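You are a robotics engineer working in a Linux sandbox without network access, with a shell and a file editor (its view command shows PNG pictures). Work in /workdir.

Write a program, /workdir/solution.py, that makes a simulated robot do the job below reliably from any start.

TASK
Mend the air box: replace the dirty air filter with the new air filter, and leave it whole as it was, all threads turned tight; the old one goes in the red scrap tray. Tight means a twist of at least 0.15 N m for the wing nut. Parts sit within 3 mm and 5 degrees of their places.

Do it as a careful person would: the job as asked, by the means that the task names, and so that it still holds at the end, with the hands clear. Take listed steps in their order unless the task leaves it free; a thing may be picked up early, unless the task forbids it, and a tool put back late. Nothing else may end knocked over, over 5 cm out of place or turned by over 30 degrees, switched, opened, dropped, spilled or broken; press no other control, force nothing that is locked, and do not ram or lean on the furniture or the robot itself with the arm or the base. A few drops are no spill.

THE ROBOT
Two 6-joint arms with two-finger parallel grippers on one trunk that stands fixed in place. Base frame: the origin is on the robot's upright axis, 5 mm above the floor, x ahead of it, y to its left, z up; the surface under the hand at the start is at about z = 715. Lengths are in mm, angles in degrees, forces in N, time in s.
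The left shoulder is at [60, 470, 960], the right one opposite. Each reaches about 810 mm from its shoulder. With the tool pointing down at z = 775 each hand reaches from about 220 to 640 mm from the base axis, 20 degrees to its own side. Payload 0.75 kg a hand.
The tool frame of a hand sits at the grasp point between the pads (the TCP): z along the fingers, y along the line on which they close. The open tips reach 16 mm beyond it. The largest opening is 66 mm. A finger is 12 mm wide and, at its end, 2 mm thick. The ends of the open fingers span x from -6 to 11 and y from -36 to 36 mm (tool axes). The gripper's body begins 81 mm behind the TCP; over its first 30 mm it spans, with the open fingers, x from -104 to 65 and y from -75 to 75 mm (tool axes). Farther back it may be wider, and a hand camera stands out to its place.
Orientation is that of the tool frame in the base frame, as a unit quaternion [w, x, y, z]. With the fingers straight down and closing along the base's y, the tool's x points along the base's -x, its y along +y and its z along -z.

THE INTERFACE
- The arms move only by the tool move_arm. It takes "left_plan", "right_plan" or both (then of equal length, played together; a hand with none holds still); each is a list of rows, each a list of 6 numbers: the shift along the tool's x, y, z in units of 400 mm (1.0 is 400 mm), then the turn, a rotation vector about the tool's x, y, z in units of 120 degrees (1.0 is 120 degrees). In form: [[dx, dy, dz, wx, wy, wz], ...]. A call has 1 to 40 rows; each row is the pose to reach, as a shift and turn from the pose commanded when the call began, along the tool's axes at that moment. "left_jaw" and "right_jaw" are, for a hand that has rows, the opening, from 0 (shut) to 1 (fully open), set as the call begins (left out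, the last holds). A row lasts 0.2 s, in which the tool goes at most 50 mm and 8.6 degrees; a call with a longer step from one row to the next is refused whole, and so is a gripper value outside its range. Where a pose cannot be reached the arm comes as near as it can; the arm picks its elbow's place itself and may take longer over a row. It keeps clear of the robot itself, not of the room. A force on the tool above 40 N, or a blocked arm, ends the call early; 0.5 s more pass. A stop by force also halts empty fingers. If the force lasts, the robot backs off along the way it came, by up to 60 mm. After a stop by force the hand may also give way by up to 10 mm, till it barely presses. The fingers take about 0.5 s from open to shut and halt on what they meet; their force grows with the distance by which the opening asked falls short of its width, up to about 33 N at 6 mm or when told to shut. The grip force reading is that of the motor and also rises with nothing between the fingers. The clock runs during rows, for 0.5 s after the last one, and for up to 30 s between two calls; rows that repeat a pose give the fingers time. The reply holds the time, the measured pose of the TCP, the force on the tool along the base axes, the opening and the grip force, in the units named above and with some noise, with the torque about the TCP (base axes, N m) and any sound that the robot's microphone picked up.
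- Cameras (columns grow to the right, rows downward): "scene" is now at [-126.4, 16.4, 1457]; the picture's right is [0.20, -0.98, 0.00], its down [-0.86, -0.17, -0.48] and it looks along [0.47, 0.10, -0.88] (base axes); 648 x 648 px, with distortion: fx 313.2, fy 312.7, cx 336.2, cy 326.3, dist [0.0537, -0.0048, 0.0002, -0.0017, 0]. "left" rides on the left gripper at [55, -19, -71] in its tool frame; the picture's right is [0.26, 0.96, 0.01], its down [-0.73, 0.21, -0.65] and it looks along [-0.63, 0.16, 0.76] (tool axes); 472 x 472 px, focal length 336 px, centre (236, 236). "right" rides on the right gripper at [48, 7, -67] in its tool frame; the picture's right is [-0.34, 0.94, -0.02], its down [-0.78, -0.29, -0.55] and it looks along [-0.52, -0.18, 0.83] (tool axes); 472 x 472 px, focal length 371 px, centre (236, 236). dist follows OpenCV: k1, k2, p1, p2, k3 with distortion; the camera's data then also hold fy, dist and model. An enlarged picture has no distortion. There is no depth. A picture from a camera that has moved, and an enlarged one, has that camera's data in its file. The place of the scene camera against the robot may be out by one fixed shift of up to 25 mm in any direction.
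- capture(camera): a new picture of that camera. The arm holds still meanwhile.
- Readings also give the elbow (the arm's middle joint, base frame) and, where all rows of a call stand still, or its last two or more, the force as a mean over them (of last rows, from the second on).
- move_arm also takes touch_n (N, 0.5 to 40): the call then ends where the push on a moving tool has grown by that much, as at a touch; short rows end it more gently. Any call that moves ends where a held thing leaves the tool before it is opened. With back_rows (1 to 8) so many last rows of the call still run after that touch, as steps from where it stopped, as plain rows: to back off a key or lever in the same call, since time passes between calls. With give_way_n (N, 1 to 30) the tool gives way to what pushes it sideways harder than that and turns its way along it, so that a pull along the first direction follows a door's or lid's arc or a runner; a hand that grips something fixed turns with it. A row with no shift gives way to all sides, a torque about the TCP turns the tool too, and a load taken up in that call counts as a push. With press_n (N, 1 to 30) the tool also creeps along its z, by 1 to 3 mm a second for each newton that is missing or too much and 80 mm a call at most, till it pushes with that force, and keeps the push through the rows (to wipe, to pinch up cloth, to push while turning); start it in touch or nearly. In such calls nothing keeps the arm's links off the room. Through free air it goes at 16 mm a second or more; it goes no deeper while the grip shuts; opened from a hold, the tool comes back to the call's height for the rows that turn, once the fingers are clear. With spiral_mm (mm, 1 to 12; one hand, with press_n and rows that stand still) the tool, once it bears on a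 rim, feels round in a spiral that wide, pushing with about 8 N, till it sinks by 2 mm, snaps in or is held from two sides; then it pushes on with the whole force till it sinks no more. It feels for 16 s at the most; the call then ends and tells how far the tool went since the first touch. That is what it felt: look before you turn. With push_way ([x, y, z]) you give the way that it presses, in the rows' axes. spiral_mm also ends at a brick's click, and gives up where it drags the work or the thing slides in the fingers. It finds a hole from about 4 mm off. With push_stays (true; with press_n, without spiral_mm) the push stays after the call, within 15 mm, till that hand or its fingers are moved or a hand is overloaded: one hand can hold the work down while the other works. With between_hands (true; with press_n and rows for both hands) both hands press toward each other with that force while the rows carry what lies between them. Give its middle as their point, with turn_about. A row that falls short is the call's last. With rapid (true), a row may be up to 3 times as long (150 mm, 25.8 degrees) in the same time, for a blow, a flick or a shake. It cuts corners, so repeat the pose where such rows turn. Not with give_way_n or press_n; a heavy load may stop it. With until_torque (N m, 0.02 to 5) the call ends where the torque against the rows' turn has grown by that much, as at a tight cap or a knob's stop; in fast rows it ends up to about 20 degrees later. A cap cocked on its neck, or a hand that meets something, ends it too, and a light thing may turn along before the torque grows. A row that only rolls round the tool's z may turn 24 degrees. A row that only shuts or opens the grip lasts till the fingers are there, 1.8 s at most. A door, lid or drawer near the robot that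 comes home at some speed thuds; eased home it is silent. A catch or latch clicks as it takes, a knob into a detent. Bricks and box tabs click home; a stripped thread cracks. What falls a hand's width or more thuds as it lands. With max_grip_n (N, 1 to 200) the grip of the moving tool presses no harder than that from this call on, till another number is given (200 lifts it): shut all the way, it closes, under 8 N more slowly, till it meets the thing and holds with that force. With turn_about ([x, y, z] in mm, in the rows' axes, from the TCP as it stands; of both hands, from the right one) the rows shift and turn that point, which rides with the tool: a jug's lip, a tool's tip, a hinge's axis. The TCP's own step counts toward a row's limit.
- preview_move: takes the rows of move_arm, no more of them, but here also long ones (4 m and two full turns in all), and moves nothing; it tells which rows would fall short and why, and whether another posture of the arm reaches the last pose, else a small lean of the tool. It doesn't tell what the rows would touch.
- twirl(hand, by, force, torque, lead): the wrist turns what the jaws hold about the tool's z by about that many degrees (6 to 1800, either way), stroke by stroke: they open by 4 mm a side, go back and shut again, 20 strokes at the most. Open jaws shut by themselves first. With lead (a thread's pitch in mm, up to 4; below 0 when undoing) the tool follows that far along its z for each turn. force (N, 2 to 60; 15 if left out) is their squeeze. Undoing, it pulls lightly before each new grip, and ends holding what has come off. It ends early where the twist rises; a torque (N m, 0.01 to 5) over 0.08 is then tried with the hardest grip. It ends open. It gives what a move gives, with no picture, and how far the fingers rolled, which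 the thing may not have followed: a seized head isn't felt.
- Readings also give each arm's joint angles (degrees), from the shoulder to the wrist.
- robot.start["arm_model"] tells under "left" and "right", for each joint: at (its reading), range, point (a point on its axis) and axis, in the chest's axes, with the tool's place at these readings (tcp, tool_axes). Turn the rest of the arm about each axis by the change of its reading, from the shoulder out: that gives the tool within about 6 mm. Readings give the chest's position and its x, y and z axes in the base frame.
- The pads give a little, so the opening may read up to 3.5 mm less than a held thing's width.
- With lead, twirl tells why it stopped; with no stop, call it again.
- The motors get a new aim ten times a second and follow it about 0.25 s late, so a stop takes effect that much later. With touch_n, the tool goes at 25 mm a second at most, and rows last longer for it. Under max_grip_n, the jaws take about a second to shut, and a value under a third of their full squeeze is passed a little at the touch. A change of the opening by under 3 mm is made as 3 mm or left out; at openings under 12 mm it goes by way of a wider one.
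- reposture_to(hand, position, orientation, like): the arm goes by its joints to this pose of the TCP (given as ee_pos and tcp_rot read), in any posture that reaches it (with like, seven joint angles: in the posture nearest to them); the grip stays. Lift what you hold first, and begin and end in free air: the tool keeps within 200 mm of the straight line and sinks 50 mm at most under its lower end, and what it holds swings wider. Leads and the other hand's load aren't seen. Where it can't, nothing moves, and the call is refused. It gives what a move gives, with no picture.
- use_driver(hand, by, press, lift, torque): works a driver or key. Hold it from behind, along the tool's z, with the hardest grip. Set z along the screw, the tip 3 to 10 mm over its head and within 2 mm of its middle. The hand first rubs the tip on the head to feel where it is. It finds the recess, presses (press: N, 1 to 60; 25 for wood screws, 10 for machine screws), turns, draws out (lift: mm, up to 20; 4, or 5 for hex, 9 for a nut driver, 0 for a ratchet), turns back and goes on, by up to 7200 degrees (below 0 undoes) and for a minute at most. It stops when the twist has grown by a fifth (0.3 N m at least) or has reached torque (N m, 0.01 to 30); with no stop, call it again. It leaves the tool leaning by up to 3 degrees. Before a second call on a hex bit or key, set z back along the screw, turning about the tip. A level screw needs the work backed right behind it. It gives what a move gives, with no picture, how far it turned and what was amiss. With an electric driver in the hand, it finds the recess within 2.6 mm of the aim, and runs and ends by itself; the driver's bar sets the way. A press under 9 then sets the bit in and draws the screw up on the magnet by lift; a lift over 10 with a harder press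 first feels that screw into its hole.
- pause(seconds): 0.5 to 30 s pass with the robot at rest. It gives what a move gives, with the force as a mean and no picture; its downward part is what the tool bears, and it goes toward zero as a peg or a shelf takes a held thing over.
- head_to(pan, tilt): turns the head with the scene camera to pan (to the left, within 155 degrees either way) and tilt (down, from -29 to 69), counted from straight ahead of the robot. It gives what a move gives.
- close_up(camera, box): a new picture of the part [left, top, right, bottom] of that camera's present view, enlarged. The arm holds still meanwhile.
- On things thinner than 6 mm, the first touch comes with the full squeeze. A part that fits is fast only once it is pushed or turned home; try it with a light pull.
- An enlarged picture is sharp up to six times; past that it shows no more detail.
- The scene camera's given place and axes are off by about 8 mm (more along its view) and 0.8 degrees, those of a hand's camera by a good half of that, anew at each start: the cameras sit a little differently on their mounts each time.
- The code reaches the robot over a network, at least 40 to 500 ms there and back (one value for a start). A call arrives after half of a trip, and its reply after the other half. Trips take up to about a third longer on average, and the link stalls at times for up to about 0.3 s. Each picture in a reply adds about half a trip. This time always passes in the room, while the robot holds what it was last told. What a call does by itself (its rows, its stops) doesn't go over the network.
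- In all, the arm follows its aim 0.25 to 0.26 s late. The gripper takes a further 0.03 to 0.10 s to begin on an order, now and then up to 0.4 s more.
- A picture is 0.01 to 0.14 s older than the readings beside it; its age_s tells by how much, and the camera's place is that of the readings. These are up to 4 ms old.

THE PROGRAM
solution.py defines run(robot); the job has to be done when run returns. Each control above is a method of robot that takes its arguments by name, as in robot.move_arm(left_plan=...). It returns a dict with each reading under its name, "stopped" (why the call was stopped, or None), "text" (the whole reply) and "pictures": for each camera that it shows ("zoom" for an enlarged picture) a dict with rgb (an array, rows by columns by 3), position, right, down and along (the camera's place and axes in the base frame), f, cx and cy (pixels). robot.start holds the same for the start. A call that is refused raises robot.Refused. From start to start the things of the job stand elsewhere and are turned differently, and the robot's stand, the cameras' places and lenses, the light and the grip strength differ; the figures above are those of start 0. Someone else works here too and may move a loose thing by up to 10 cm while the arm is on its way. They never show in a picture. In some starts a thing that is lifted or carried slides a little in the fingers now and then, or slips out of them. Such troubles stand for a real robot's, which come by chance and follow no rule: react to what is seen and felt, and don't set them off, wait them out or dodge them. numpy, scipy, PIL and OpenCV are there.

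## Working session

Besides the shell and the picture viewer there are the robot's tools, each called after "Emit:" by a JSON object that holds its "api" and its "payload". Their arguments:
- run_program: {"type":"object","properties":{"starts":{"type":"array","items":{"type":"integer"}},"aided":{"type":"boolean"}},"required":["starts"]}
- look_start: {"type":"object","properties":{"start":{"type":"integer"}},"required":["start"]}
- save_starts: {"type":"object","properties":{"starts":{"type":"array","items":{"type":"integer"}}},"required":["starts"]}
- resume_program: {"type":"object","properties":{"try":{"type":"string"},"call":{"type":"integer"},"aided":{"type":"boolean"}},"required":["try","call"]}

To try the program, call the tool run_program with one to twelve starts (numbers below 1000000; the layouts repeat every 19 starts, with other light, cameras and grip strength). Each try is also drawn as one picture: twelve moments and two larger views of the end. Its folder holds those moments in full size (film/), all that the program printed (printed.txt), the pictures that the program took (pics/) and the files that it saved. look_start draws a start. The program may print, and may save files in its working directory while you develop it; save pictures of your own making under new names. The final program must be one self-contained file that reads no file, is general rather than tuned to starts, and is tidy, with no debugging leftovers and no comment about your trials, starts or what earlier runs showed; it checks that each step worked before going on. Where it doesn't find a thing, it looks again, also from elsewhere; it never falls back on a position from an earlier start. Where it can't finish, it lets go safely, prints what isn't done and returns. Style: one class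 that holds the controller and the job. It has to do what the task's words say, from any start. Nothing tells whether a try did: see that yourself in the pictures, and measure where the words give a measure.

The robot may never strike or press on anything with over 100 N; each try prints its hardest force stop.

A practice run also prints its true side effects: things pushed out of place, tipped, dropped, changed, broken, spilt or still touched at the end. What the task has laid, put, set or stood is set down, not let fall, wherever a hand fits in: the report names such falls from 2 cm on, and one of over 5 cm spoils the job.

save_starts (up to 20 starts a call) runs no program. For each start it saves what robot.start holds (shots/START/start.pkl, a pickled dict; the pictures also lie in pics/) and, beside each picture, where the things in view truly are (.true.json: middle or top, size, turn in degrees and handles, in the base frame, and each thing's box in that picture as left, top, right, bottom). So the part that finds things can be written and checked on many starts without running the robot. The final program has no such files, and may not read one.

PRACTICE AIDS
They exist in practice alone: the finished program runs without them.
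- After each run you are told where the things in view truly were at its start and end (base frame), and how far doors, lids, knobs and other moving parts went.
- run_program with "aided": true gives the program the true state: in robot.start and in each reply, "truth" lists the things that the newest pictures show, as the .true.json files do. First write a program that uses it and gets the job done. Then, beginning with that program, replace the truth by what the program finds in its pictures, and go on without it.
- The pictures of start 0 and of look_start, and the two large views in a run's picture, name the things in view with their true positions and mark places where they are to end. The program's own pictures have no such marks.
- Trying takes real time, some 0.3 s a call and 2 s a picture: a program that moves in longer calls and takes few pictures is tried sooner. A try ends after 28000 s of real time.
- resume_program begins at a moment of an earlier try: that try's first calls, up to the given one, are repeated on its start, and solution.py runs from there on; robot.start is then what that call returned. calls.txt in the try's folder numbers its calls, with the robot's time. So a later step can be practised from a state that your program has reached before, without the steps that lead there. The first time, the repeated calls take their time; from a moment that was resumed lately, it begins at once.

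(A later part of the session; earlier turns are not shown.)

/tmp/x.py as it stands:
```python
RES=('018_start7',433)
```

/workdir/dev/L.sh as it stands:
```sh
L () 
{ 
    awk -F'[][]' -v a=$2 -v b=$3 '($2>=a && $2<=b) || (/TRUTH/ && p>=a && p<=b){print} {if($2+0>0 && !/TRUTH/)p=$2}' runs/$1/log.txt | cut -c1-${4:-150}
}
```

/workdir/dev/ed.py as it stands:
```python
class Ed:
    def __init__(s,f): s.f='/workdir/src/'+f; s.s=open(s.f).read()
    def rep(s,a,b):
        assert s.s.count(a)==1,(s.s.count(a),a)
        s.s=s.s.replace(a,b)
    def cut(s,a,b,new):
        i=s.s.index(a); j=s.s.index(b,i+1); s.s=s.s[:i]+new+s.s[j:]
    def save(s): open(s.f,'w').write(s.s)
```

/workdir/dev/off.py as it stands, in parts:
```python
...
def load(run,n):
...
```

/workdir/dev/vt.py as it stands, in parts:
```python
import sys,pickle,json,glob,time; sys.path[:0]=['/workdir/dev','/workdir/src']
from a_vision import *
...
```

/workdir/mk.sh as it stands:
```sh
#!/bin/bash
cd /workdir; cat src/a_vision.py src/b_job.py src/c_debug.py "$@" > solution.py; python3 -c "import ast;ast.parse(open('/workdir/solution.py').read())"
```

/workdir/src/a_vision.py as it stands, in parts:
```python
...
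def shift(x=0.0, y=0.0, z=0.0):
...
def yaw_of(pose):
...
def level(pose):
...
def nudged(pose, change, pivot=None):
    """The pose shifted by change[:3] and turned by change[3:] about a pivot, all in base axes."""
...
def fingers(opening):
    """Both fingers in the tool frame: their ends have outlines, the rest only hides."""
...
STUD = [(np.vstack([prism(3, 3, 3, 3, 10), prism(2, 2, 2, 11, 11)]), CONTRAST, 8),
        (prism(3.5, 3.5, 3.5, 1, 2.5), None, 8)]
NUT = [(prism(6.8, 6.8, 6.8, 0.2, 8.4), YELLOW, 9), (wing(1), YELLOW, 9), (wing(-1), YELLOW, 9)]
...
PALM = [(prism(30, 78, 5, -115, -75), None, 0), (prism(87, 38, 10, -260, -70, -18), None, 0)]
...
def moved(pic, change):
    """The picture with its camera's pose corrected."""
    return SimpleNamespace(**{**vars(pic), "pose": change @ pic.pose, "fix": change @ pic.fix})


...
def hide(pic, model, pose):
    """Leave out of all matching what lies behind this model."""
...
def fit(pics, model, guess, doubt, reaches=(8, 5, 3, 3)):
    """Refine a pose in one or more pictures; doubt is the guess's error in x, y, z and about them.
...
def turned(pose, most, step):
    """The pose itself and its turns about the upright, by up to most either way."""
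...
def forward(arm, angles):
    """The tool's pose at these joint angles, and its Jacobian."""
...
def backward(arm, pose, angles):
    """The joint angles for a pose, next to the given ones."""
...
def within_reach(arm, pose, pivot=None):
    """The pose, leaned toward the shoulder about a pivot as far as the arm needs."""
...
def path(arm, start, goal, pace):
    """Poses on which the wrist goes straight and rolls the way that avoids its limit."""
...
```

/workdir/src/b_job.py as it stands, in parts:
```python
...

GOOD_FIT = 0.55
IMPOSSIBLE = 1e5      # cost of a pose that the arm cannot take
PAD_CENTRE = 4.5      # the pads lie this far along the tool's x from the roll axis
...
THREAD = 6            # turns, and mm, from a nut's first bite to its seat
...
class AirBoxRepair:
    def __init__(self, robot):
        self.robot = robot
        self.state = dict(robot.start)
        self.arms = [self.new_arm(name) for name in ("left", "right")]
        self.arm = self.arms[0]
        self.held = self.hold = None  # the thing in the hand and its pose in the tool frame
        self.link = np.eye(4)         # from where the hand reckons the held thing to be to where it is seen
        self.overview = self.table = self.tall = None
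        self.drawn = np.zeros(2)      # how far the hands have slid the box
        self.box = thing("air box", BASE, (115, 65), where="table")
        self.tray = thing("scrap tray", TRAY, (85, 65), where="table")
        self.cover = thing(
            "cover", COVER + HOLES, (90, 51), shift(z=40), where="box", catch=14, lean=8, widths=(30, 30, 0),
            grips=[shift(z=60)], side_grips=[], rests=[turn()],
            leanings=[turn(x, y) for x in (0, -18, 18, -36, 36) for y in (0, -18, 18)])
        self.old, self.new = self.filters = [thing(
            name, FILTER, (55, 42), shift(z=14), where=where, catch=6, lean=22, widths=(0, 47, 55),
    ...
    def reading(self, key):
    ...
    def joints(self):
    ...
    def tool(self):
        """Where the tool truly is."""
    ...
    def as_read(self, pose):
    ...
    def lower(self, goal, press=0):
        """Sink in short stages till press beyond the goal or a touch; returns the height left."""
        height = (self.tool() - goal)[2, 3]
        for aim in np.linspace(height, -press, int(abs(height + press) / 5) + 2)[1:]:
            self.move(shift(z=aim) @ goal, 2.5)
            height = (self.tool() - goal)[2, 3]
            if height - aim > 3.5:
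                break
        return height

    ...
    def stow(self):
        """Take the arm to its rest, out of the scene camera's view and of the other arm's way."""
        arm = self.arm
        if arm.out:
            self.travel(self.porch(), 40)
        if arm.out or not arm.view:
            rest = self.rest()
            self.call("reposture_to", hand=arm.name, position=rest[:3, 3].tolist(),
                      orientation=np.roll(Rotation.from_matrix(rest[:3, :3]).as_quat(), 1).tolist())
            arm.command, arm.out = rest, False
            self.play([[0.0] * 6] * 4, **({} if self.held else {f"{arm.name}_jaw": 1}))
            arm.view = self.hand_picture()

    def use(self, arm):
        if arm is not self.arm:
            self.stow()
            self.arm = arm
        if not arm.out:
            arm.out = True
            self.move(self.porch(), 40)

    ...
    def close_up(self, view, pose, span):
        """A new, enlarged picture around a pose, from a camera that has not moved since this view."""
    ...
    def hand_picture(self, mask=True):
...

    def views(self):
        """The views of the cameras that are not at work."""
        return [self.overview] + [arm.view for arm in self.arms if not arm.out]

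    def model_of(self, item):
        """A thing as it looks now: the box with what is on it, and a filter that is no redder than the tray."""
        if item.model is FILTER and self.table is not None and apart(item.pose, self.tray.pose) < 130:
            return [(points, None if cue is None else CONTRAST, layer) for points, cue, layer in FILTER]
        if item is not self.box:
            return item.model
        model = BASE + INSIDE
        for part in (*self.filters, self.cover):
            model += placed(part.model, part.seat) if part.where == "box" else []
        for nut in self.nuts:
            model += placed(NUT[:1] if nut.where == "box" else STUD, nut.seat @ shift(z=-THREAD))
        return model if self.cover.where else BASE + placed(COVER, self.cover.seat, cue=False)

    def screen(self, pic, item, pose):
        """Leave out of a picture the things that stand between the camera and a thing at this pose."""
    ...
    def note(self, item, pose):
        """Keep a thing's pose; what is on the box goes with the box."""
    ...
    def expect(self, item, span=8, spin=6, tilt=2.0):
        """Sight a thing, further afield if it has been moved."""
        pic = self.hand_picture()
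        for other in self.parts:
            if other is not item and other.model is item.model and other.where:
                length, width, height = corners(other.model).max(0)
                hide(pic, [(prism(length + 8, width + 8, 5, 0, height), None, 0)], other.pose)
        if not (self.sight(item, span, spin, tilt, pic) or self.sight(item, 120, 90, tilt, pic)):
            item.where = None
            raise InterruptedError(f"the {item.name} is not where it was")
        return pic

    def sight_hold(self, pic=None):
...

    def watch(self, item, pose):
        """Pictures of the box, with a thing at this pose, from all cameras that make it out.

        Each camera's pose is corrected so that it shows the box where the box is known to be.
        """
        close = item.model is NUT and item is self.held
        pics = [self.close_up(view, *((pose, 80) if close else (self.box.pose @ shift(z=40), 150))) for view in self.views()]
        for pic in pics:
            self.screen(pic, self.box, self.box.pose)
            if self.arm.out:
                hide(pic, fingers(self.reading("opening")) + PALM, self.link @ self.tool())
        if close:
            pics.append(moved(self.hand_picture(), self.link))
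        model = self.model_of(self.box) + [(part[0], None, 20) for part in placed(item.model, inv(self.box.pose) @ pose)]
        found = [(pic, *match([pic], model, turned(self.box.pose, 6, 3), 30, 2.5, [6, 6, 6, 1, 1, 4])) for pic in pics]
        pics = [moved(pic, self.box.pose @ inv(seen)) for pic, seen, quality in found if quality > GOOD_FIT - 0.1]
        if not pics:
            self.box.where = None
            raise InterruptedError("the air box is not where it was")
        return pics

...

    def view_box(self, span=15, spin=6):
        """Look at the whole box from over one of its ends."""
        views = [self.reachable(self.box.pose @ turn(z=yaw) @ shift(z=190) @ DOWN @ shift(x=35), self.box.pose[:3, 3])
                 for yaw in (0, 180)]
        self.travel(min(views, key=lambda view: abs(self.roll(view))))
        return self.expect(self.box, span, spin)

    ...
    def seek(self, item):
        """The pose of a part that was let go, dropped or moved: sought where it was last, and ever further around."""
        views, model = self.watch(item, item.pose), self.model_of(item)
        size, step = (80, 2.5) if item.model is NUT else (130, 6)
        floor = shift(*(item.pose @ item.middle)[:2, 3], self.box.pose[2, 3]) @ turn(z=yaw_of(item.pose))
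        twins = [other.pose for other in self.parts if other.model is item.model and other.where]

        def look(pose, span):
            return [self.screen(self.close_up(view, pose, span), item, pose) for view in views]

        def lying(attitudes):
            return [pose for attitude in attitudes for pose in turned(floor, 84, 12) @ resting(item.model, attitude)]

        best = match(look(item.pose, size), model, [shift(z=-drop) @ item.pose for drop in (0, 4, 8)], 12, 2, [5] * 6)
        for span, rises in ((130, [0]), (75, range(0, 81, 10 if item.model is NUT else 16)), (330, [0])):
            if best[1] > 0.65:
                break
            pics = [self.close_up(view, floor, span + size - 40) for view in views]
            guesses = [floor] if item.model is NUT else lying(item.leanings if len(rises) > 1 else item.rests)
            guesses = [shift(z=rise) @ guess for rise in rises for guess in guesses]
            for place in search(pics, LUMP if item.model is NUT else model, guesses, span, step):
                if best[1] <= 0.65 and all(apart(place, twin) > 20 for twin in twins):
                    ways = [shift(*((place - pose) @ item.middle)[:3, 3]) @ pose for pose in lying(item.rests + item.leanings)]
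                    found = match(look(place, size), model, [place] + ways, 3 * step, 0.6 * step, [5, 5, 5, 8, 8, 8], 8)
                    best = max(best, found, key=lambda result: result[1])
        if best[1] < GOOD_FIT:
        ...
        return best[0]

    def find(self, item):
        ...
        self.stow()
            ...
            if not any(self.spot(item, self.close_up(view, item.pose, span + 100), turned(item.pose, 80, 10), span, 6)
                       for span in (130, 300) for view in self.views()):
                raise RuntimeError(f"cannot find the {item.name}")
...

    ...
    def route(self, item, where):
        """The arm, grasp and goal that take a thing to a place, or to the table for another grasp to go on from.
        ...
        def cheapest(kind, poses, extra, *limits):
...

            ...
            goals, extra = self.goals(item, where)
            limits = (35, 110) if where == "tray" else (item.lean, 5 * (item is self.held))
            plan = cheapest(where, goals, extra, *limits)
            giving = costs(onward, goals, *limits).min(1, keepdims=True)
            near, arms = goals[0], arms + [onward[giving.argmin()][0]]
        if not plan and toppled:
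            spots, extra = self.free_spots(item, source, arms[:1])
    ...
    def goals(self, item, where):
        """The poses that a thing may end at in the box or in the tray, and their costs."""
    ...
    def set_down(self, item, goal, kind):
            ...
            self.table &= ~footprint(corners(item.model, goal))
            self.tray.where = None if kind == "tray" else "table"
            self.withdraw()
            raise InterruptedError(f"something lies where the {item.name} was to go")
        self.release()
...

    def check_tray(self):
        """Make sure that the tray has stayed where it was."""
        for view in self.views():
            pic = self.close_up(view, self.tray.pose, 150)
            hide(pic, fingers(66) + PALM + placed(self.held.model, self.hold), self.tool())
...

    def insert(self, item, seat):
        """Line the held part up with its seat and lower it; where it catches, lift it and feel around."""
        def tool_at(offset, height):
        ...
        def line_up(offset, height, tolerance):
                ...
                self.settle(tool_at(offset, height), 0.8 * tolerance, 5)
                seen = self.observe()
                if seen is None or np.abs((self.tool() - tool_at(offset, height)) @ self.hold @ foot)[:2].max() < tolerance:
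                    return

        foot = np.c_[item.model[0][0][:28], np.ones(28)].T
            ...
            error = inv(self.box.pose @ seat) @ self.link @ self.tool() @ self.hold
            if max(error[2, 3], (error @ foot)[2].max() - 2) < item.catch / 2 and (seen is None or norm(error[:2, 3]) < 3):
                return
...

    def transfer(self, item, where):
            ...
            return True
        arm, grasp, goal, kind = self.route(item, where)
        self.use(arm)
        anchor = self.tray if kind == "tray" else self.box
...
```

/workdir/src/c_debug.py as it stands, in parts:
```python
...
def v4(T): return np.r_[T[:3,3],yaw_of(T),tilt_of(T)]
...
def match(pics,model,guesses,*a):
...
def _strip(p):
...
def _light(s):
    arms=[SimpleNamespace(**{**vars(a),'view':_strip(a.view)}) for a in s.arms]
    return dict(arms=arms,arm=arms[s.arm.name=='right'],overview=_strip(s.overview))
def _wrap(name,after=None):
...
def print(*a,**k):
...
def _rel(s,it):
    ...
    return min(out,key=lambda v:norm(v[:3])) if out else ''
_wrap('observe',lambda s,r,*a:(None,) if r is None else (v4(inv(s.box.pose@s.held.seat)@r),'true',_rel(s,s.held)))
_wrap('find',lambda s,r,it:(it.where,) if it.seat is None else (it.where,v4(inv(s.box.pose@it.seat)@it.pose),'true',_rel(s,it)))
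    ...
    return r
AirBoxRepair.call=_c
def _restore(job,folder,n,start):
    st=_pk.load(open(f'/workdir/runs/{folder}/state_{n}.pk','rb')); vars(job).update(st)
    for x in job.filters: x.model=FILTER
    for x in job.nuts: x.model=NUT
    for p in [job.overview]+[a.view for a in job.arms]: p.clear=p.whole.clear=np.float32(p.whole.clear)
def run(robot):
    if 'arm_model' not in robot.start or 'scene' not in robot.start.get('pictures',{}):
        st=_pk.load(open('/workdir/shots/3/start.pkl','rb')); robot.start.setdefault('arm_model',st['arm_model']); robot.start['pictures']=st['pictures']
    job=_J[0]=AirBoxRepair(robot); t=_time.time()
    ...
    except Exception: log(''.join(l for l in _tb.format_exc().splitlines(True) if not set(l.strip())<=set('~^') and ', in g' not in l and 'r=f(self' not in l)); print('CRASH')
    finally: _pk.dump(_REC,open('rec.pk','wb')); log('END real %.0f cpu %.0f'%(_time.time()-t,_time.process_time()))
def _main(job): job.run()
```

View /tmp/m.png

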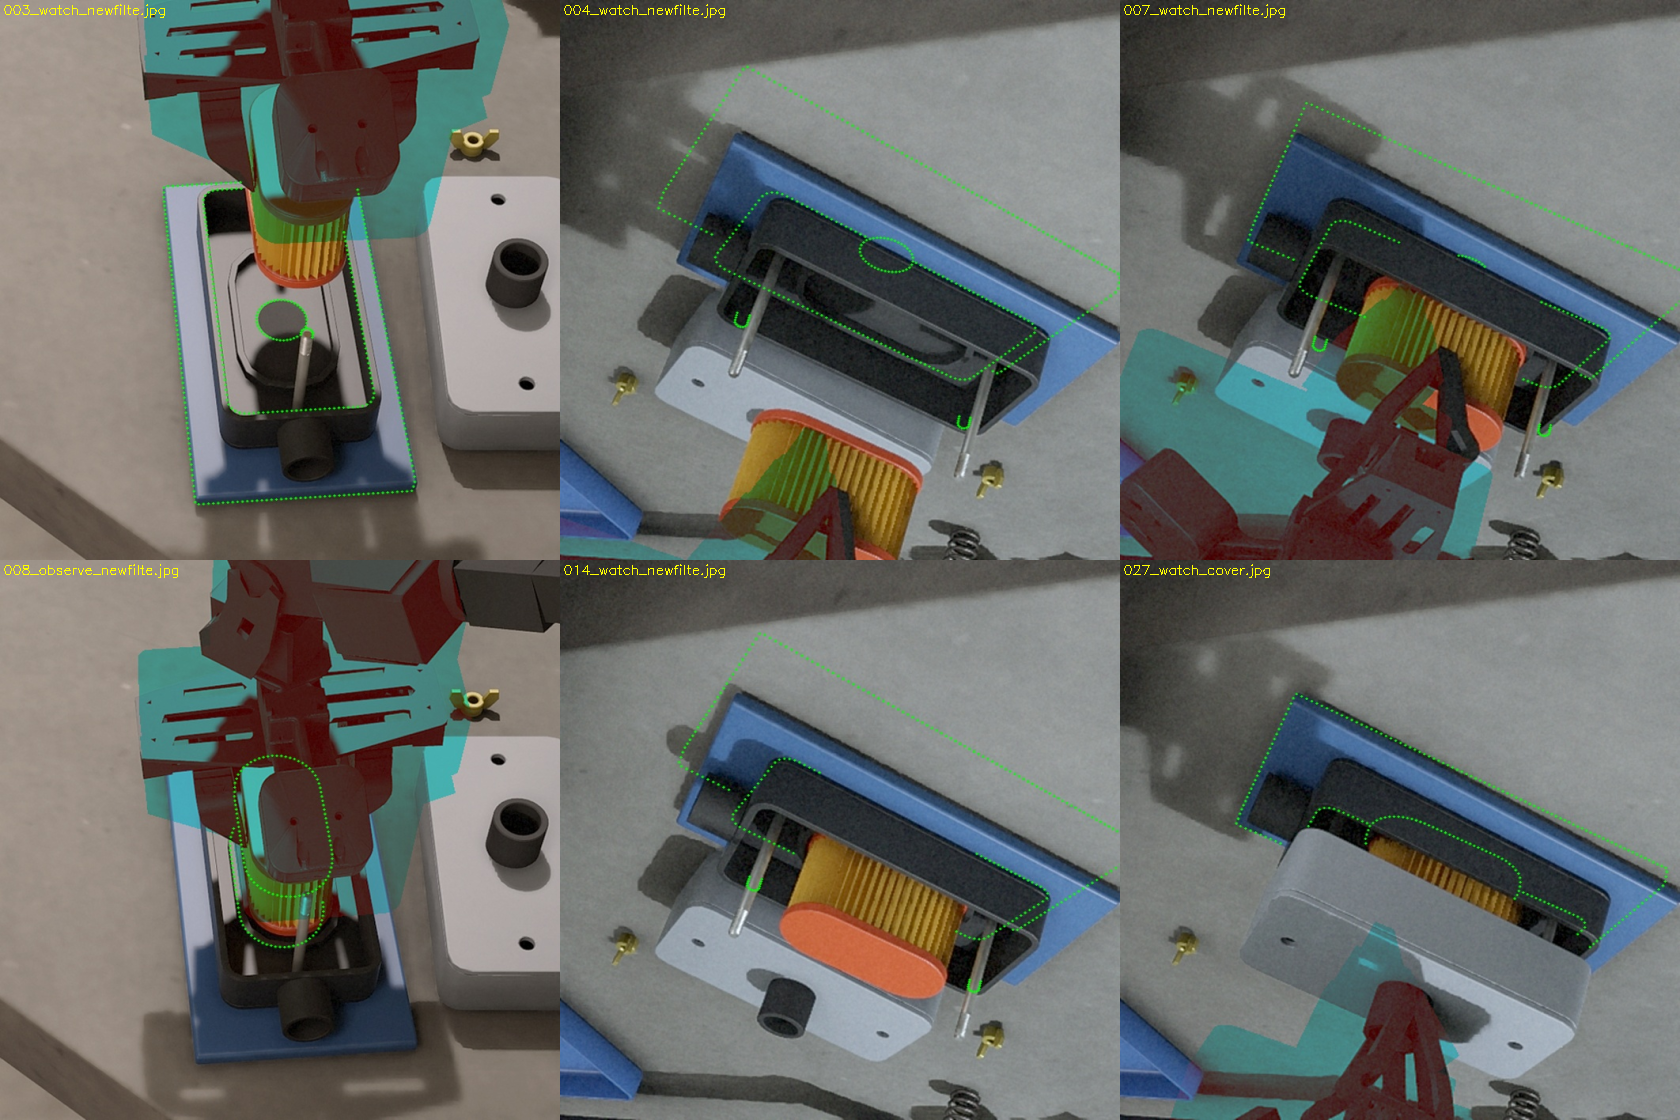

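```bash
cd /workdir && cat > /tmp/e.py <<'EOF'
import sys; sys.path.insert(0,'/workdir/dev')
from ed import Ed
e=Ed('b_job.py')
e.rep("""            arm.view = self.hand_picture()

""","""            arm.view = self.aimed(self.hand_picture()) if self.overview else self.hand_picture()

""")
e.rep("""    def views(self):
""","""    def aimed(self, pic):
        \"\"\"A far picture with its camera turned so that it shows the box where the box is.\"\"\"
        seen, quality = match([self.close_up(pic, self.box.pose, 260)], self.model_of(self.box),
                              turned(self.box.pose, 6, 6), 140, 5, [8, 8, 8, 4, 4, 6])
        rays = [(pose - pic.pose)[:3, 3] for pose in (self.box.pose, seen)]
        change = Rotation.align_vectors(*rays)[0].as_rotvec(degrees=True) * (quality > FAIR_FIT)
        return moved(pic, nudged(np.eye(4), np.r_[0, 0, 0, change], pic.pose[:3, 3]))

    def views(self):
""")
e.rep("GOOD_FIT = 0.55\n","FAIR_FIT, GOOD_FIT = 0.45, 0.55\n")
e.rep("quality > GOOD_FIT - 0.1]","quality > FAIR_FIT]")
e.save()
EOF
python3 /tmp/e.py; python3 -c "
import scipy; print(scipy.__version__)
from scipy.spatial.transform import Rotation as R
print(R.align_vectors([1,0,0.],[1,0.1,0])[0].as_rotvec(degrees=True))"; ./mk.sh dev/r4.py /tmp/x.py
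```

```text
1.16.1
[ 0.          0.         -5.71059314]
```

Emit:
{"api": "resume_program", "payload": {"try": "018_start7", "call": 433, "aided": true}}

```text
start 7: the program ran to its end; ended at 1070 s after 363 calls; force stops 0; side effects: none; picture: runs/024_start7/film.png
truly, at the start (base frame, mm): black air box middle [461.0, 10.0, 761.0], turned -176.0 degrees; new air filter middle [437.0, -312.0, 744.0], turned -14.0 degrees; grey air box cover middle [461.0, 10.0, 789.0], turned -176.0 degrees; wing nut middle [525.0, 15.0, 804.0], turned -176.0 degrees; wing nut middle [398.0, 6.0, 804.0], turned -176.0 degrees; scrap top [671.0, 255.0, 720.0], turned -103.0 degrees; red scrap tray middle [671.0, 255.0, 733.0], turned -103.0 degrees
truly, at the end (base frame, mm): black air box middle [400.0, -75.0, 761.0], turned -176.0 degrees; new air filter middle [400.0, -74.0, 758.0], turned 4.0 degrees; grey air box cover middle [400.0, -74.0, 789.0], turned -176.0 degrees; wing nut middle [464.0, -70.0, 810.0], turned 44.0 degrees; wing nut middle [336.0, -79.0, 810.0], turned 51.0 degrees; dirty air filter middle [677.0, 267.0, 748.0], turned -179.0 degrees; scrap top [671.0, 255.0, 720.0], turned -103.0 degrees; blue tray middle [241.0, -560.0, 730.0], turned -129.0 degrees
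```

```bash
cd /workdir && R=runs/024_start7; cut -c1-130 $R/log.txt | grep -E "aimed|  observe|lower|!!|insert|  find|Error|END|_observe|observe_.* q 0.[0-5]"; grep watch_ $R/log.txt | awk '{print $4 $6}' | tr '\n' ' ' | sed 's/0\.//g'
```

```text
[8]   #0 aimed_ l q 0.58 [434.5 -95.9 727 4.2 5.5] chg [34.9 -25.9 12.3 -3.9 -3.8 0.3] 
[12]   #1 aimed_ r q 0.58 [389 -84.7 698.3 4.3 2.4] chg [-10.6 -14.7 -16.3 -1.1 2.1 0.6] 
[28] insert new filter right t 659.4
[33]   observe [-3.9 1.1 91.8 -1.2 1.8] true [-1.9 2.1 92 -1 1]
[35]   observe [-2 -0.7 91.2 0.1 1.5] true [-1.9 2.1 92 -1 1]
[58]   #13 observe_newfilte sl q 0.59 [398.5 -65 738.4 3.2 0.2] chg [-1.1 4.9 1.2 0.3 -0.2 -0.5] 
[58]   observe [-0.8 5.1 9.7 -0.5 0.2] true [-0.7 4.1 9 -1 1]
[62]   observe [-0.7 1.5 9.2 -0.1 0.1] true [0 0 8 0 0]
[65]   observe [3.9 -12.5 3.6 1.6 1.7] true [0.9 -2.1 8 0 0]
[70]   observe [-2.6 10.2 14.8 -1.8 1.5] true [-1.3 10.1 15 -2 2]
[74]   lower 1.6 xy [0.5 0.3] [-9.3, -11.1, 4.7]
[77]   #26 observe_newfilte sl q 0.57 [400.7 -69.1 730.1 5.6 0.8] chg [1.4 -0.1 -0.1 -1.1 0.3 1.4] 
[77]   observe [1.1 0.8 1.4 1.9 0.8] true [0.1 1 1 0 1]
[87]   #27 aimed_ r q 0.57 [394.3 -63.7 720.9 4.4 2.4] chg [-5.3 6.4 6.2 2 1.4 0.7] 
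[93]   find box [0.7 0.7 1 0.2 0.6] true [1.1 0.9 1 0 0]
[111] insert cover right t 763.8
[116]   observe [-0.9 -0.3 63.4 -0.6 0.7] true [0.9 -1.1 62.6 -1 0]
[129]   observe [2.7 -2.6 14.8 0.3 0.8] true [2.9 -1.2 15.6 0 0]
[136]   observe [0.7 -0.8 16.7 0.2 0.5] true [0.1 1 17.6 0 0]
[138]   observe [0.6 -0.7 16.8 0.3 0.6] true [0.1 1 17.6 0 0]
[142]   observe [0.5 -0.6 17 0.1 0.1] true [0.1 1 17.6 -1 1]
[146]   lower 1.0 xy [0.5 0] [-3.5, -3.9, 5.5]
[149]   observe [0 0.9 0.9 0.2 0.3] true [0.1 2 1.6 0 1]
[157]   #54 aimed_ r q 0.35 [390.2 -76.7 709.1 4.9 5] chg [-9.4 -6.7 -5.6 3.7 3.4 1] 
[163]   find box [-0.3 1.3 0.9 -0.1 0.8] true [0.1 1 0.6 0 0]
[178] insert first wing nut right t 843.0
[184]   observe [0.3 1.4 28 -90.3 0.4] true [1.2 0.5 27.1 89 0]
[186]   lower 9.9 xy [1 1.2] [13.6, 14.5, -2.7]
[186] !! transfer InterruptedError('the first wing nut met something over its seat') 
[192]   #67 aimed_firstnut r q 0.58 [393.4 -74.9 707.9 3.7 4.7] chg [-6.9 -3.5 -6.5 4.4 1.5 0] 
[194]   find table
[195] insert first wing nut right t 869.6
[201]   observe [-0.9 -1.2 33.7 -134.8 0.3] true [0.2 0.5 34.1 45 2]
[210]   observe [0.8 0.7 7.7 -135 0.2] true [1.3 1.5 7.1 44 2]
[212]   lower 0.5 xy [0 -0.9] [-9.0, -10.5, 5.2]
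[216]   observe [-0.2 -0.6 0.8 -139.2 1] true [0.1 -0.5 0.1 40 0]
[224]   #84 aimed_ r q 0.87 [394.8 -80.6 707.8 3.8 1.1] chg [-5.3 -9.8 -5.1 -0.8 0.9 -0.1] 
[230]   find box [0.2 -0.8 0.6 -138.6 1.1] true [0.1 -0.5 0.1 40 0]
[246] insert second wing nut right t 932.0
[253]   observe [0.4 -0.4 24.6 -105.2 0.1] true [-0.1 0.5 24.1 74 1]
[262]   observe [-0.7 -2.1 7.6 -104.6 0.1] true [-0.1 0.5 8.1 75 1]
[266]   #104 observe_secondnu sl q 0.56 [336.7 -80.3 804.4 -100.6 0.2] chg [0.9 -4.7 -2.6 0 0 0.7] 
[266]   observe [0.6 -5.1 5.5 -105.2 0.2] true [-0.1 1.5 8.1 74 1]
[272]   observe [0.3 -7.7 3.6 -104.8 0.1] true [-0.7 6.5 10.1 74 1]
[279]   observe [-0.9 12.7 15.7 -104.9 0.1] true [-1.1 14.6 16.1 74 1]
[283]   lower 3.4 xy [0.7 0.7] [-8.0, -13.1, 7.8]
[287]   observe [-1.1 6.3 7.9 -116.7 12.3] true [1 2.4 3.1 62 11]
[288] !! transfer InterruptedError('the second wing nut sits askew in the fingers') 
[298]   lower 2.4 xy [1.6 1.2] [1.1, -0.2, 18.6]
[318] insert second wing nut right t 1020.9
[324]   observe [-0.2 -0.3 25.1 -135.2 0.9] true [-0.1 0.5 25.1 45 0]
[338]   observe [-0.3 -1.1 8.1 -135 0.1] true [-0.1 0.5 8.1 45 1]
[343]   #136 observe_secondnu slr q 0.51 [335.9 -73.4 809.8 -136 0.2] chg [0.5 -0.1 0.9 0 0 -5.4] 
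[343]   observe None
[345]   lower 0.6 xy [0.2 -1] [-1.6, -2.4, 6.6]
[349]   observe [-1.7 -1 2.1 -132.9 1.2] true [-0.1 0.5 0.1 47 0]
[357]   #142 aimed_ r q 0.82 [391 -80.3 706.7 3.7 1.6] chg [-10.1 -12 -5 -0.8 1.3 -0.7] 
[363]   find box [-0.5 -1 0.4 -132.1 0.9] true [-0.1 0.5 0.1 47 0]
[363] END real 1054 cpu 54
s76 l86 s75 l86 s71 l89 s67 l87 s68 l85 s70 l82 s71 l90 s77 l93 r83 s67 l81 s71 l75 s71 l75 s73 l75 s72 l75 s72 l75 s72 l97 r97 s78 l82 r81 s81 l82 r56 s77 l86 r45 s77 l86 r35 s80 l84 r80 s72 l86 r48 s75 l78 r36 s76 l78 r34 s78 l76 r38 s77 l77 r51 s75 l80 r31 s76 l86 r89 s77 l84 r70 s77 l84 r62 s78 l80 r68 s76 l83 r79 
```

```bash
cd /workdir/runs/024_start7 && . ../../dev/L.sh; cd ../..; L 024_start7 58 70 130; L 024_start7 181 186; L 024_start7 253 272 130; cd runs/024_start7; python3 - <<'EOF'
import cv2,glob,numpy as np
ims=[cv2.imread(glob.glob(f'{n:03d}_*.jpg')[0]) for n in (19,46,104)]
ims=[cv2.resize(i,None,fx=.75,fy=.75,interpolation=cv2.INTER_AREA) for i in ims]
e=[cv2.resize(cv2.imread(glob.glob(f'{n:03d}_*.jpg')[0]),None,fx=.75,fy=.75,interpolation=cv2.INTER_AREA) for n in (18,45,103)]
cv2.imwrite('/tmp/m.png',np.vstack([np.hstack([a,b]) for a,b in zip(ims,e)]))
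EOF
```

```text
[58]   #11 watch_newfilte s q 0.71 [398.3 -71.9 716.5 4.2 1.3] chg [-1.3 -1.9 1.9 -0.2 -1.2 0.5] 
[58]   #12 watch_newfilte l q 0.89 [403 -71.7 712 2.6 2.3] chg [3.4 -1.6 -2.7 1.2 -2 -1.1] 
[58]   #13 observe_newfilte sl q 0.59 [398.5 -65 738.4 3.2 0.2] chg [-1.1 4.9 1.2 0.3 -0.2 -0.5] 
[58]   observe [-0.8 5.1 9.7 -0.5 0.2] true [-0.7 4.1 9 -1 1]
[62]   #14 watch_newfilte s q 0.67 [398.4 -72 716.3 4.1 1.2] chg [-1.3 -2 1.6 -0.4 -1.2 0.4] 
[62]   #15 watch_newfilte l q 0.87 [402.9 -71.6 712 2.6 2.3] chg [3.3 -1.6 -2.6 1.2 -2 -1.1] 
[62]   #16 observe_newfilte sl q 0.63 [398.8 -68.6 737.9 3.6 0.1] chg [-0.8 0.9 0.4 -0.1 0 -0.2] 
[62]   observe [-0.7 1.5 9.2 -0.1 0.1] true [0 0 8 0 0]
[65]   #17 watch_newfilte s q 0.68 [397.5 -71.7 718 4.3 1.3] chg [-2.1 -1.7 3.4 -0.1 -1.3 0.6] 
[65]   #18 watch_newfilte l q 0.85 [402.9 -71.6 712.1 2.6 2.3] chg [3.3 -1.6 -2.6 1.2 -2 -1.1] 
[65]   #19 observe_newfilte sl q 0.69 [404.3 -82.2 732.3 5.3 1.7] chg [4.5 -12 -5.7 -1 -1.3 1.7] 
[65]   observe [3.9 -12.5 3.6 1.6 1.7] true [0.9 -2.1 8 0 0]
[70]   #20 watch_newfilte s q 0.70 [398.6 -72 715.9 4.2 1.2] chg [-1 -2 1.2 -0.3 -1.2 0.5] 
[70]   #21 watch_newfilte l q 0.82 [402.9 -71.6 712 2.6 2.3] chg [3.3 -1.6 -2.7 1.3 -2 -1.1] 
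[70]   #22 observe_newfilte sl q 0.61 [396.3 -60 743.5 1.9 1.5] chg [-2.9 10.2 5.5 0.8 1.2 -1.7] 
[70]   observe [-2.6 10.2 14.8 -1.8 1.5] true [-1.3 10.1 15 -2 2]
[181]   #61 sight_hold_firstnut r q 0.80 [3.5 -0.3 18.2 0.1 179.5] chg [-0.9 -0.3 0.6 0.5 0 0.1] 
[181]   sight_hold True [3.5 -0.1 -0.3] tilt [0.5 0]
[181]   #62 sight_airbox r q 0.78 [400.5 -71.6 714.3 3.7 0.1] chg [0.9 -1.6 -0.3 -0.1 -0.1 0] 
[184]   #63 watch_firstnut s q 0.78 [392.9 -72.3 720.8 3.7 1.7] chg [-7.4 -1 6.4 -1.7 0.3 0] 
[184]   #64 watch_firstnut l q 0.82 [402.5 -69.7 712.9 2.4 2] chg [2.3 1.6 -1.5 0.7 -1.9 -1.2] 
[184]   #65 watch_firstnut r q 0.81 [400.2 -71.5 714.5 3.6 0.1] chg [0 -0.1 0.1 -0.1 0 -0.1] 
[184]   #66 observe_firstnut slr q 0.65 [464.2 -66.7 828.4 -86.7 0.4] chg [-0.2 -0.5 1.4 0 0 -0.1] 
[184]   observe [0.3 1.4 28 -90.3 0.4] true [1.2 0.5 27.1 89 0]
[186]   lower 9.9 xy [1 1.2] [13.6, 14.5, -2.7]
[186] !! transfer InterruptedError('the first wing nut met something over its seat') 
      TRUTH [('black air box', [400.0, -75.0, 761.0], -176.0, 0), ('new air filter', [401.0, -74.0, 758.0], 4.0, 0), ('grey air box cover', [400.0, -7
[186] PRINT Starting over: the first wing nut met something over its seat.
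[186] find air box right t 855.4
[253]   #93 watch_secondnu s q 0.72 [398 -72.2 715.4 3.8 1.3] chg [-2 -1.5 2.5 -1.2 -0.4 -0.1] 
[253]   #94 watch_secondnu l q 0.86 [402.9 -70.9 712.3 2.3 2.1] chg [2.8 -0.1 -0.6 0.7 -2 -1.7] 
[253]   #95 watch_secondnu r q 0.48 [402.1 -71.2 716.6 4.6 1.7] chg [2 -0.4 3.8 -1 -1.3 0.6] 
[253]   #96 observe_secondnu slr q 0.78 [336.4 -76.7 823.4 -102.1 0.1] chg [0.8 -1.6 -0.4 0 0 -0.8] 
[253]   observe [0.4 -0.4 24.6 -105.2 0.1] true [-0.1 0.5 24.1 74 1]
[262]   #97 watch_secondnu s q 0.75 [398.1 -72.4 714.9 3.8 1.3] chg [-2 -1.6 2 -1.3 -0.2 -0.1] 
[262]   #98 watch_secondnu l q 0.78 [402.9 -70.8 712.4 2.3 2.1] chg [2.8 0 -0.5 0.7 -2 -1.6] 
[262]   #99 watch_secondnu r q 0.36 [402.5 -71.8 716.5 4.4 1.5] chg [2.4 -1 3.6 -0.8 -1.3 0.4] 
[262]   #100 observe_secondnu sl q 0.70 [335.6 -77.3 806.5 -99.4 0.1] chg [-0.9 -2.1 -0.5 0 0 1.2] 
[262]   observe [-0.7 -2.1 7.6 -104.6 0.1] true [-0.1 0.5 8.1 75 1]
[266]   #101 watch_secondnu s q 0.76 [398.1 -72.4 714.9 3.8 1.3] chg [-2 -1.6 2 -1.3 -0.2 -0.2] 
[266]   #102 watch_secondnu l q 0.78 [402.9 -70.6 712.5 2.3 2.1] chg [2.8 0.2 -0.4 0.7 -2 -1.6] 
[266]   #103 watch_secondnu r q 0.34 [401.8 -73.6 716.3 4.3 1.3] chg [1.8 -2.8 3.4 -0.4 -1.2 0.3] 
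[266]   #104 observe_secondnu sl q 0.56 [336.7 -80.3 804.4 -100.6 0.2] chg [0.9 -4.7 -2.6 0 0 0.7] 
[266]   observe [0.6 -5.1 5.5 -105.2 0.2] true [-0.1 1.5 8.1 74 1]
[272]   #105 watch_secondnu s q 0.78 [397.9 -72.3 715.2 3.8 1.3] chg [-2.1 -1.5 2.3 -1.2 -0.2 -0.2] 
[272]   #106 watch_secondnu l q 0.76 [402.9 -70.7 712.4 2.3 2.1] chg [2.8 0.1 -0.5 0.7 -2 -1.6] 
[272]   #107 watch_secondnu r q 0.38 [403.4 -78.1 713 4.3 1.4] chg [3.3 -7.3 0.1 -0.7 -1.2 0.3] 
[272]   #108 observe_secondnu sl q 0.66 [337.1 -82.8 802.5 -100.7 0.1] chg [1.1 -7.4 -3.8 0 0 0.2] 
[272]   observe [0.3 -7.7 3.6 -104.8 0.1] true [-0.7 6.5 10.1 74 1]
```

View /tmp/m.png

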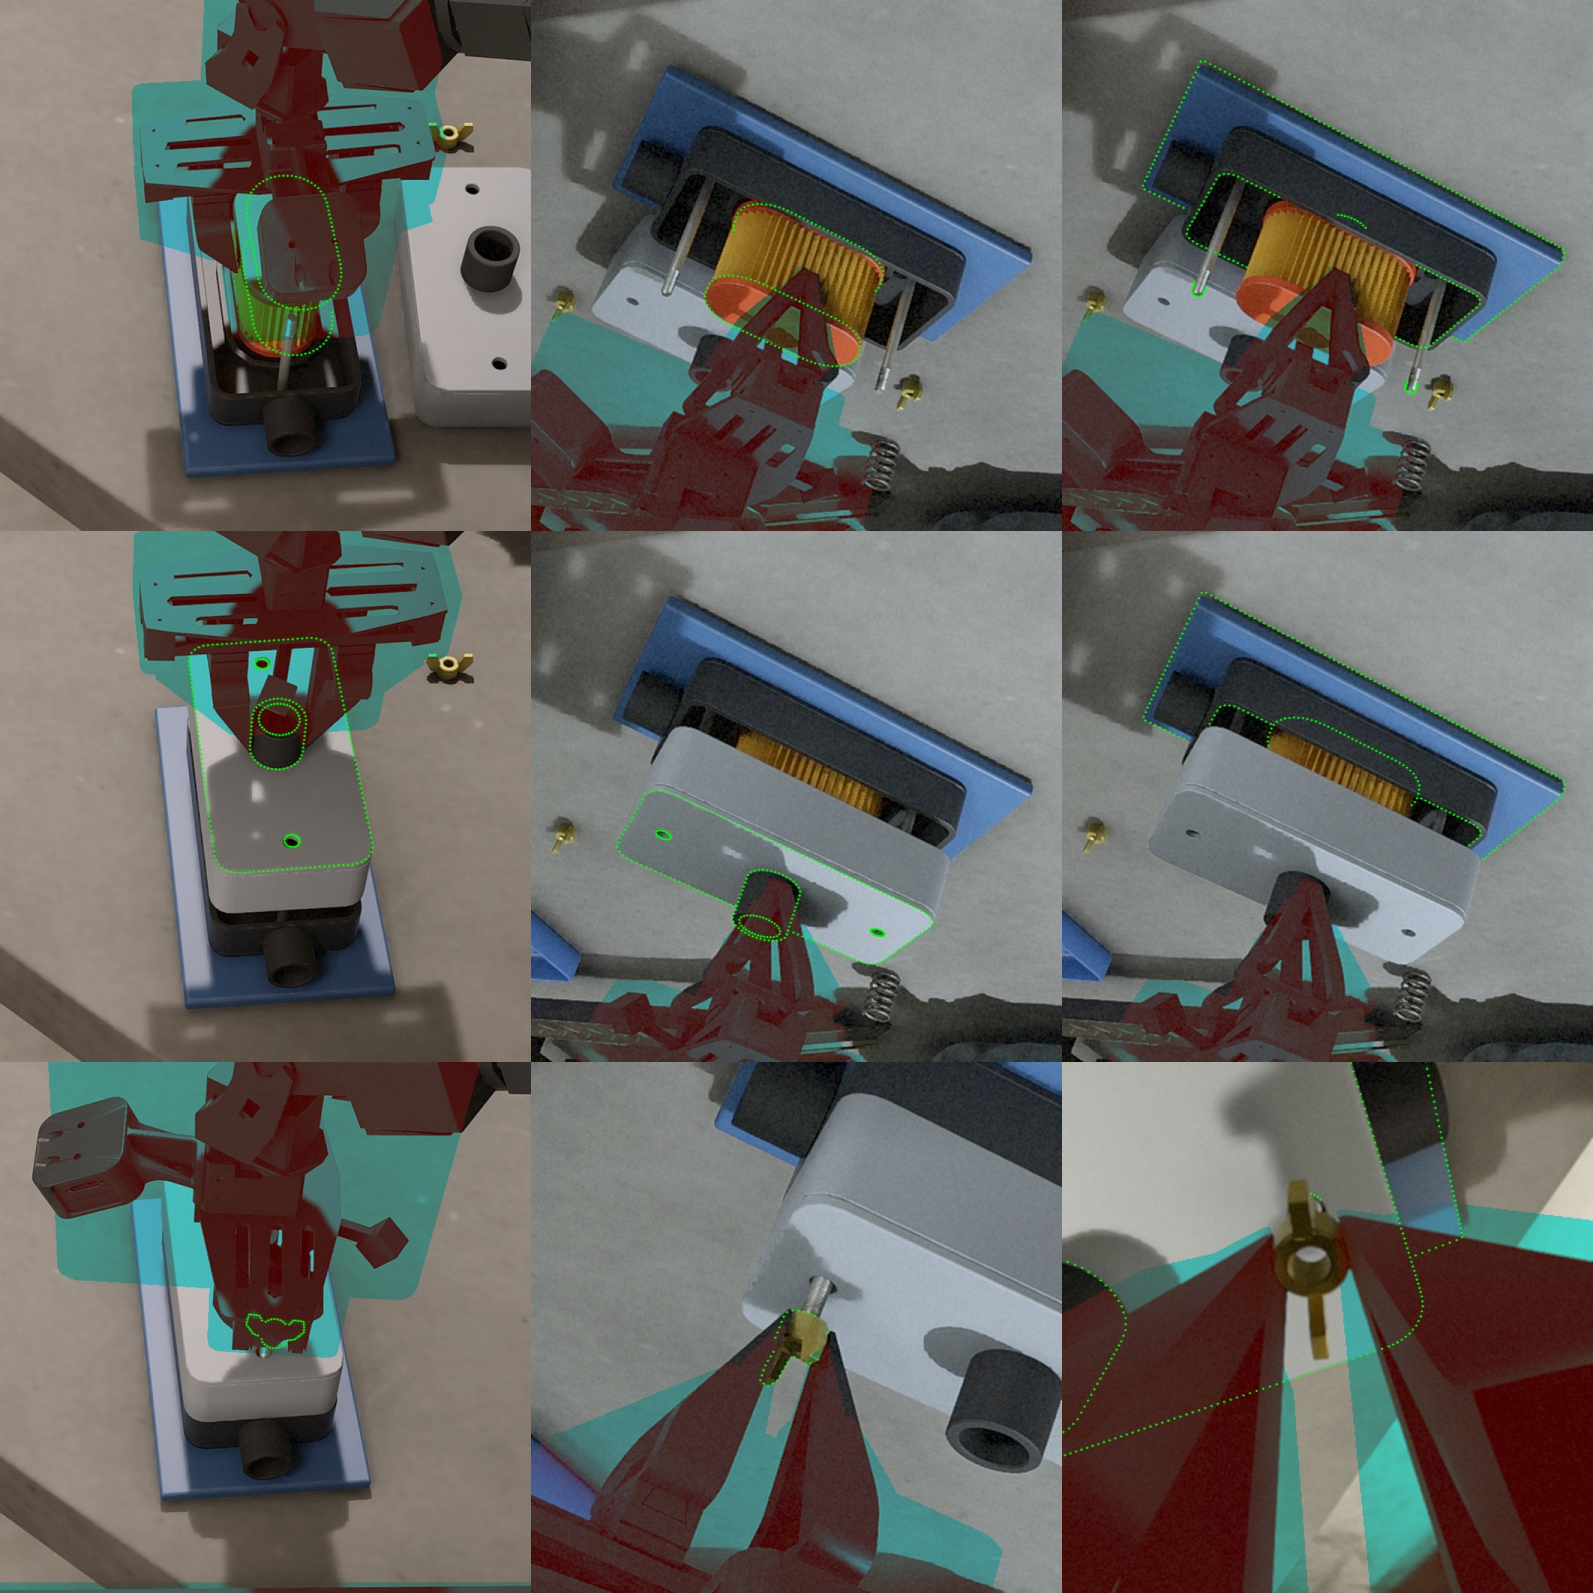

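```bash
cd /workdir/runs/024_start7 && ls | grep -v jpg | tr '\n' ' '; sed -n 178,188p calls.txt | cut -c1-420; python3 - <<'EOF'
import pickle,numpy as np
np.set_printoptions(precision=2,suppress=True)
for n in (28,111,178,195,246,318):
    s=pickle.load(open(f'state_{n}.pk','rb')); print(n,s['arms'][1].bias.ravel())
EOF
```

```text
calls.txt film film.png log.txt pics printed.txt rec.pk solution.py state_111.pk state_12.pk state_152.pk state_163.pk state_178.pk state_186.pk state_195.pk state_219.pk state_230.pk state_246.pk state_28.pk state_288.pk state_318.pk state_352.pk state_80.pk state_93.pk 178 240.6 s move_arm
179 241.8 s move_arm
180 243.0 s move_arm
181 244.2 s move_arm
182 245.2 s move_arm
183 246.0 s move_arm
184 248.3 s move_arm
185 249.3 s move_arm
186 251.7 s move_arm
187 251.7 s capture
188 253.1 s move_arm
28 [-0.04  0.14  0.04  0.05  0.26 -0.03  0.03 -0.08 -0.14 -0.06  0.01  0.03]
111 [-0.13  0.11  0.33  0.16 -0.14 -0.48 -0.1  -0.03  0.16  0.23 -0.35 -0.12]
178 [-0.02 -0.25  0.31  0.03 -0.08  0.01 -0.03 -0.09  0.02 -0.03 -0.27  0.09]
195 [-0.02 -0.25  0.31  0.03 -0.08  0.01 -0.03 -0.09  0.02 -0.03 -0.27  0.09]
246 [ 0.11 -0.24  0.3   0.02  0.08  0.12  0.08 -0.07  0.01 -0.1  -0.34  0.11]
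318 [ 0.02 -0.18  0.16  0.02  0.2   0.28  0.02  0.03  0.12 -0.15 -0.09  0.17]
```

```bash
cd /workdir && cat > /tmp/e.py <<'EOF'
import sys; sys.path.insert(0,'/workdir/dev')
from ed import Ed
e=Ed('b_job.py')
e.rep("            arm.view = self.aimed(self.hand_picture()) if self.overview else self.hand_picture()\n","            arm.view = self.hand_picture()\n")
e.rep("""        self.overview = self.table = self.tall = None
""","""        self.views = []               # of the resting cameras, their poses corrected by the box
        self.overview = self.table = self.tall = None
""")
e.rep("""            arm.out = True
""","""            arm.out, self.views = True, [view for view in self.views if view.camera != arm.name]
""")
e.cut("    def aimed(self, pic):","    def model_of(",'''    def step_back(self):
        """Rest the arms, follow the box with the scene camera, and correct each camera's pose by the box."""
        self.stow()
        self.views = []
        for view in (self.overview, *(arm.view for arm in self.arms)):
            for span, step in ((140, 5), (12, 2)):
                pic = self.screen(self.close_up(view, self.box.pose @ shift(z=35), 125 + span), self.box, self.box.pose)
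                seen, quality = match([pic], self.model_of(self.box), turned(self.box.pose, 6, 6), span, step,
                                      [8, 8, 8, 3, 3, 6])
                if view.camera == "scene" and quality > FAIR_FIT:
                    ray = (seen - view.pose)[:3, 3]
                    self.note(self.box, level(shift(*ray * (self.box.pose - seen)[2, 3] / ray[2]) @ seen))
                view = moved(view, self.box.pose @ inv(seen))
            self.views += [view] * bool(quality > GOOD_FIT)
        if not self.views:
            self.lose(self.box)

    @staticmethod
    def lose(item):
        item.where = None
        raise InterruptedError(f"the {item.name} is not where it was")

''')
e.rep("""            item.where = None
            raise InterruptedError(f"the {item.name} is not where it was")
        return pic""","""            self.lose(item)
        return pic""")
e.cut("    def watch(self, item, pose):","    def view_box(",'''    def watch(self, view, guess):
        """Where a resting camera sees the held part against the box, and a nut against its very stud, or None."""
        item, flat = self.held, [0.01] * 3
        pic = self.close_up(view, *((guess, 80) if item.model is NUT else (self.box.pose @ shift(z=50), 145)))
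        hide(pic, fingers(self.reading("opening")) + PALM, self.link @ self.tool())
        around = self.screen(moved(pic, np.eye(4)), self.box, self.box.pose)
        hide(around, item.model, guess)
        box, quality = match([around], self.model_of(self.box), turned(self.box.pose, 6, 3), 30, 2.5, [6, 6, *flat, 4])
        if quality < FAIR_FIT:
            return None
        self.box.where = "table"
        seen, quality = match([pic], item.model, [box @ inv(self.box.pose) @ guess], 12, 2, [4, 4, *flat, 3])
        if quality < GOOD_FIT:
            return None
        if item.model is NUT:
            hide(pic, NUT, seen)
            stud = box @ item.seat @ shift(z=-THREAD)
            found, quality = fit([pic], STUD, stud, [0.5, 0.5, *flat, 0.01], (5, 3, 3))
            box = found @ inv(stud) @ box if quality > GOOD_FIT else box
        return self.box.pose @ inv(box) @ seen

    def observe(self):
        """Move the held part's reckoned pose to where the resting cameras' rays meet; tells whether any saw it."""
        reckoned = self.tool() @ self.hold
        guess, self.box.where = self.link @ reckoned, None
        sightings = [(view, seen) for view in self.views for seen in [self.watch(view, guess)] if seen is not None]
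        if not self.box.where:
            self.lose(self.box)
        weight, pull, twist = np.diag([1 / 9, 1 / 9, 1]), np.zeros(3), 0
        for view, seen in sightings:
            ray = (seen @ self.held.middle - view.pose)[:3, 3]
            across = 6 * (np.eye(3) - np.outer(ray, ray) / (ray @ ray))
            weight, pull = weight + across, pull + across @ (seen - guess)[:3, 3]
            twist += yaw_of(seen @ inv(guess)) / len(sightings) * (self.held.model is not NUT)
        self.link = nudged(guess, np.r_[np.linalg.solve(weight, pull), 0, 0, twist]) @ inv(reckoned)
        return bool(sightings)

''')
e.rep("""        views, model = self.watch(item, item.pose), self.model_of(item)
""","""        model = self.model_of(item)
""")
e.rep("item, pose) for view in views]","item, pose) for view in self.views]")
e.rep("span + size - 40) for view in views]","span + size - 40) for view in self.views]")
e.rep("""        self.stow()
        if item.seat is None:
""","""        item.where = None
        if item.seat is None:
            self.stow()
""")
e.rep("for span in (130, 300) for view in self.views()):","for span in (130, 300) for view in (self.overview, *self.views)):")
e.rep("""        item.where = None
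        item.pose, item.where = self.seek(item), "astray"
""","""        self.step_back()
        item.pose, item.where = self.seek(item), "astray"
""")
e.rep("        for view in self.views():\n","        for view in self.views:\n")
e.rep("""        self.tray.where = None
        raise InterruptedError("the scrap tray is not where it was")
""","""        self.lose(self.tray)
""")
e.rep("""                seen = self.observe()
                if seen is None or np.abs((self.tool() - tool_at(offset, height)) @ self.hold @ foot)[:2].max() < tolerance:
                    return
""","""                if not self.observe() or abs((self.tool() - tool_at(offset, height)) @ self.hold @ foot)[:2].max() < tolerance:
                    return
""")
e.rep("(seen is None or norm(error[:2, 3]) < 3)","not (seen and norm(error[:2, 3]) > 3)")
e.rep("""        arm, grasp, goal, kind = self.route(item, where)
""","""        if where != "table" and not self.held:
            self.step_back()
        arm, grasp, goal, kind = self.route(item, where)
""")
e.rep("            if height - aim > 3.5:\n","            if height - aim > 3.5 and self.reading(\"wrist_force\")[2] > 2:\n")
e.rep("""            limits = (35, 110) if where == "tray" else (item.lean, 5 * (item is self.held))
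            plan = cheapest(where, goals, extra, *limits)
""","""            limits = (35, 110) if where == "tray" else (item.lean, 5 * (item is self.held))
            away = (goals[0] - self.overview.pose)[:2, 3]  # there the hand's camera hides least from the scene camera
            hiding = -15 * np.array([(np.array(goals) @ grasp)[:, :2, 0] @ away / norm(away) for _, grasp in starts])
            plan = cheapest(where, goals, extra + hiding, *limits)
""")
e.save()
e=Ed('a_vision.py')
e.rep('''    """The picture with its camera's pose corrected."""
    return SimpleNamespace(**{**vars(pic), "pose": change @ pic.pose, "fix": change @ pic.fix})''','''    """A copy of the picture with its camera's pose corrected."""
    return SimpleNamespace(**{**vars(pic), "pose": change @ pic.pose, "fix": change @ pic.fix, "clear": pic.clear.copy()})''')
e.save()
e=Ed('c_debug.py')
e.rep("_wrap('observe',lambda s,r,*a:(None,) if r is None else (v4(inv(s.box.pose@s.held.seat)@r),'true',_rel(s,s.held)))","_wrap('observe',lambda s,r,*a:(r,v4(inv(s.box.pose@s.held.seat)@s.link@s.tool()@s.hold),'true',_rel(s,s.held),'link',(s.link@s.tool()-s.tool())[:3,3]))")
e.rep("overview=_strip(s.overview))","overview=_strip(s.overview),views=[_strip(v) for v in s.views])")
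e.rep("[job.overview]+[a.view","[job.overview]+job.views+[a.view")
e.rep("AirBoxRepair.call=_c\n","""AirBoxRepair.call=_c
_TR=[]; _move=AirBoxRepair.move
def _m(self,goal,pace=30,learn=False):
    q0=self.joints(); b=self.arm.bias.copy()
    try: _move(self,goal,pace,learn)
    finally:
        q1=self.joints(); _TR.append(dict(c=_C[0],by=_sys._getframe(1).f_code.co_name,arm=self.arm.name,q0=q0,q1=q1,qt=backward(self.arm,within_reach(self.arm,self.as_read(goal)),q1),qa=backward(self.arm,self.arm.command,q1),bias=b,F=self.reading('wrist_force'),T=self.reading('ft_torque'),J=forward(self.arm,q1)[1],miss=(self.tool()-goal)[:3,3],held=self.held and self.held.name))
AirBoxRepair.move=_m
""")
e.rep("finally: _pk.dump(_REC,open('rec.pk','wb'));","finally: _pk.dump(_REC,open('rec.pk','wb')); _pk.dump(_TR,open('trace.pk','wb'));")
e.save()
EOF
python3 /tmp/e.py; grep -n "views()" src/b_job.py; ./mk.sh dev/r4.py /tmp/x.py
```

```text
(no output)
```

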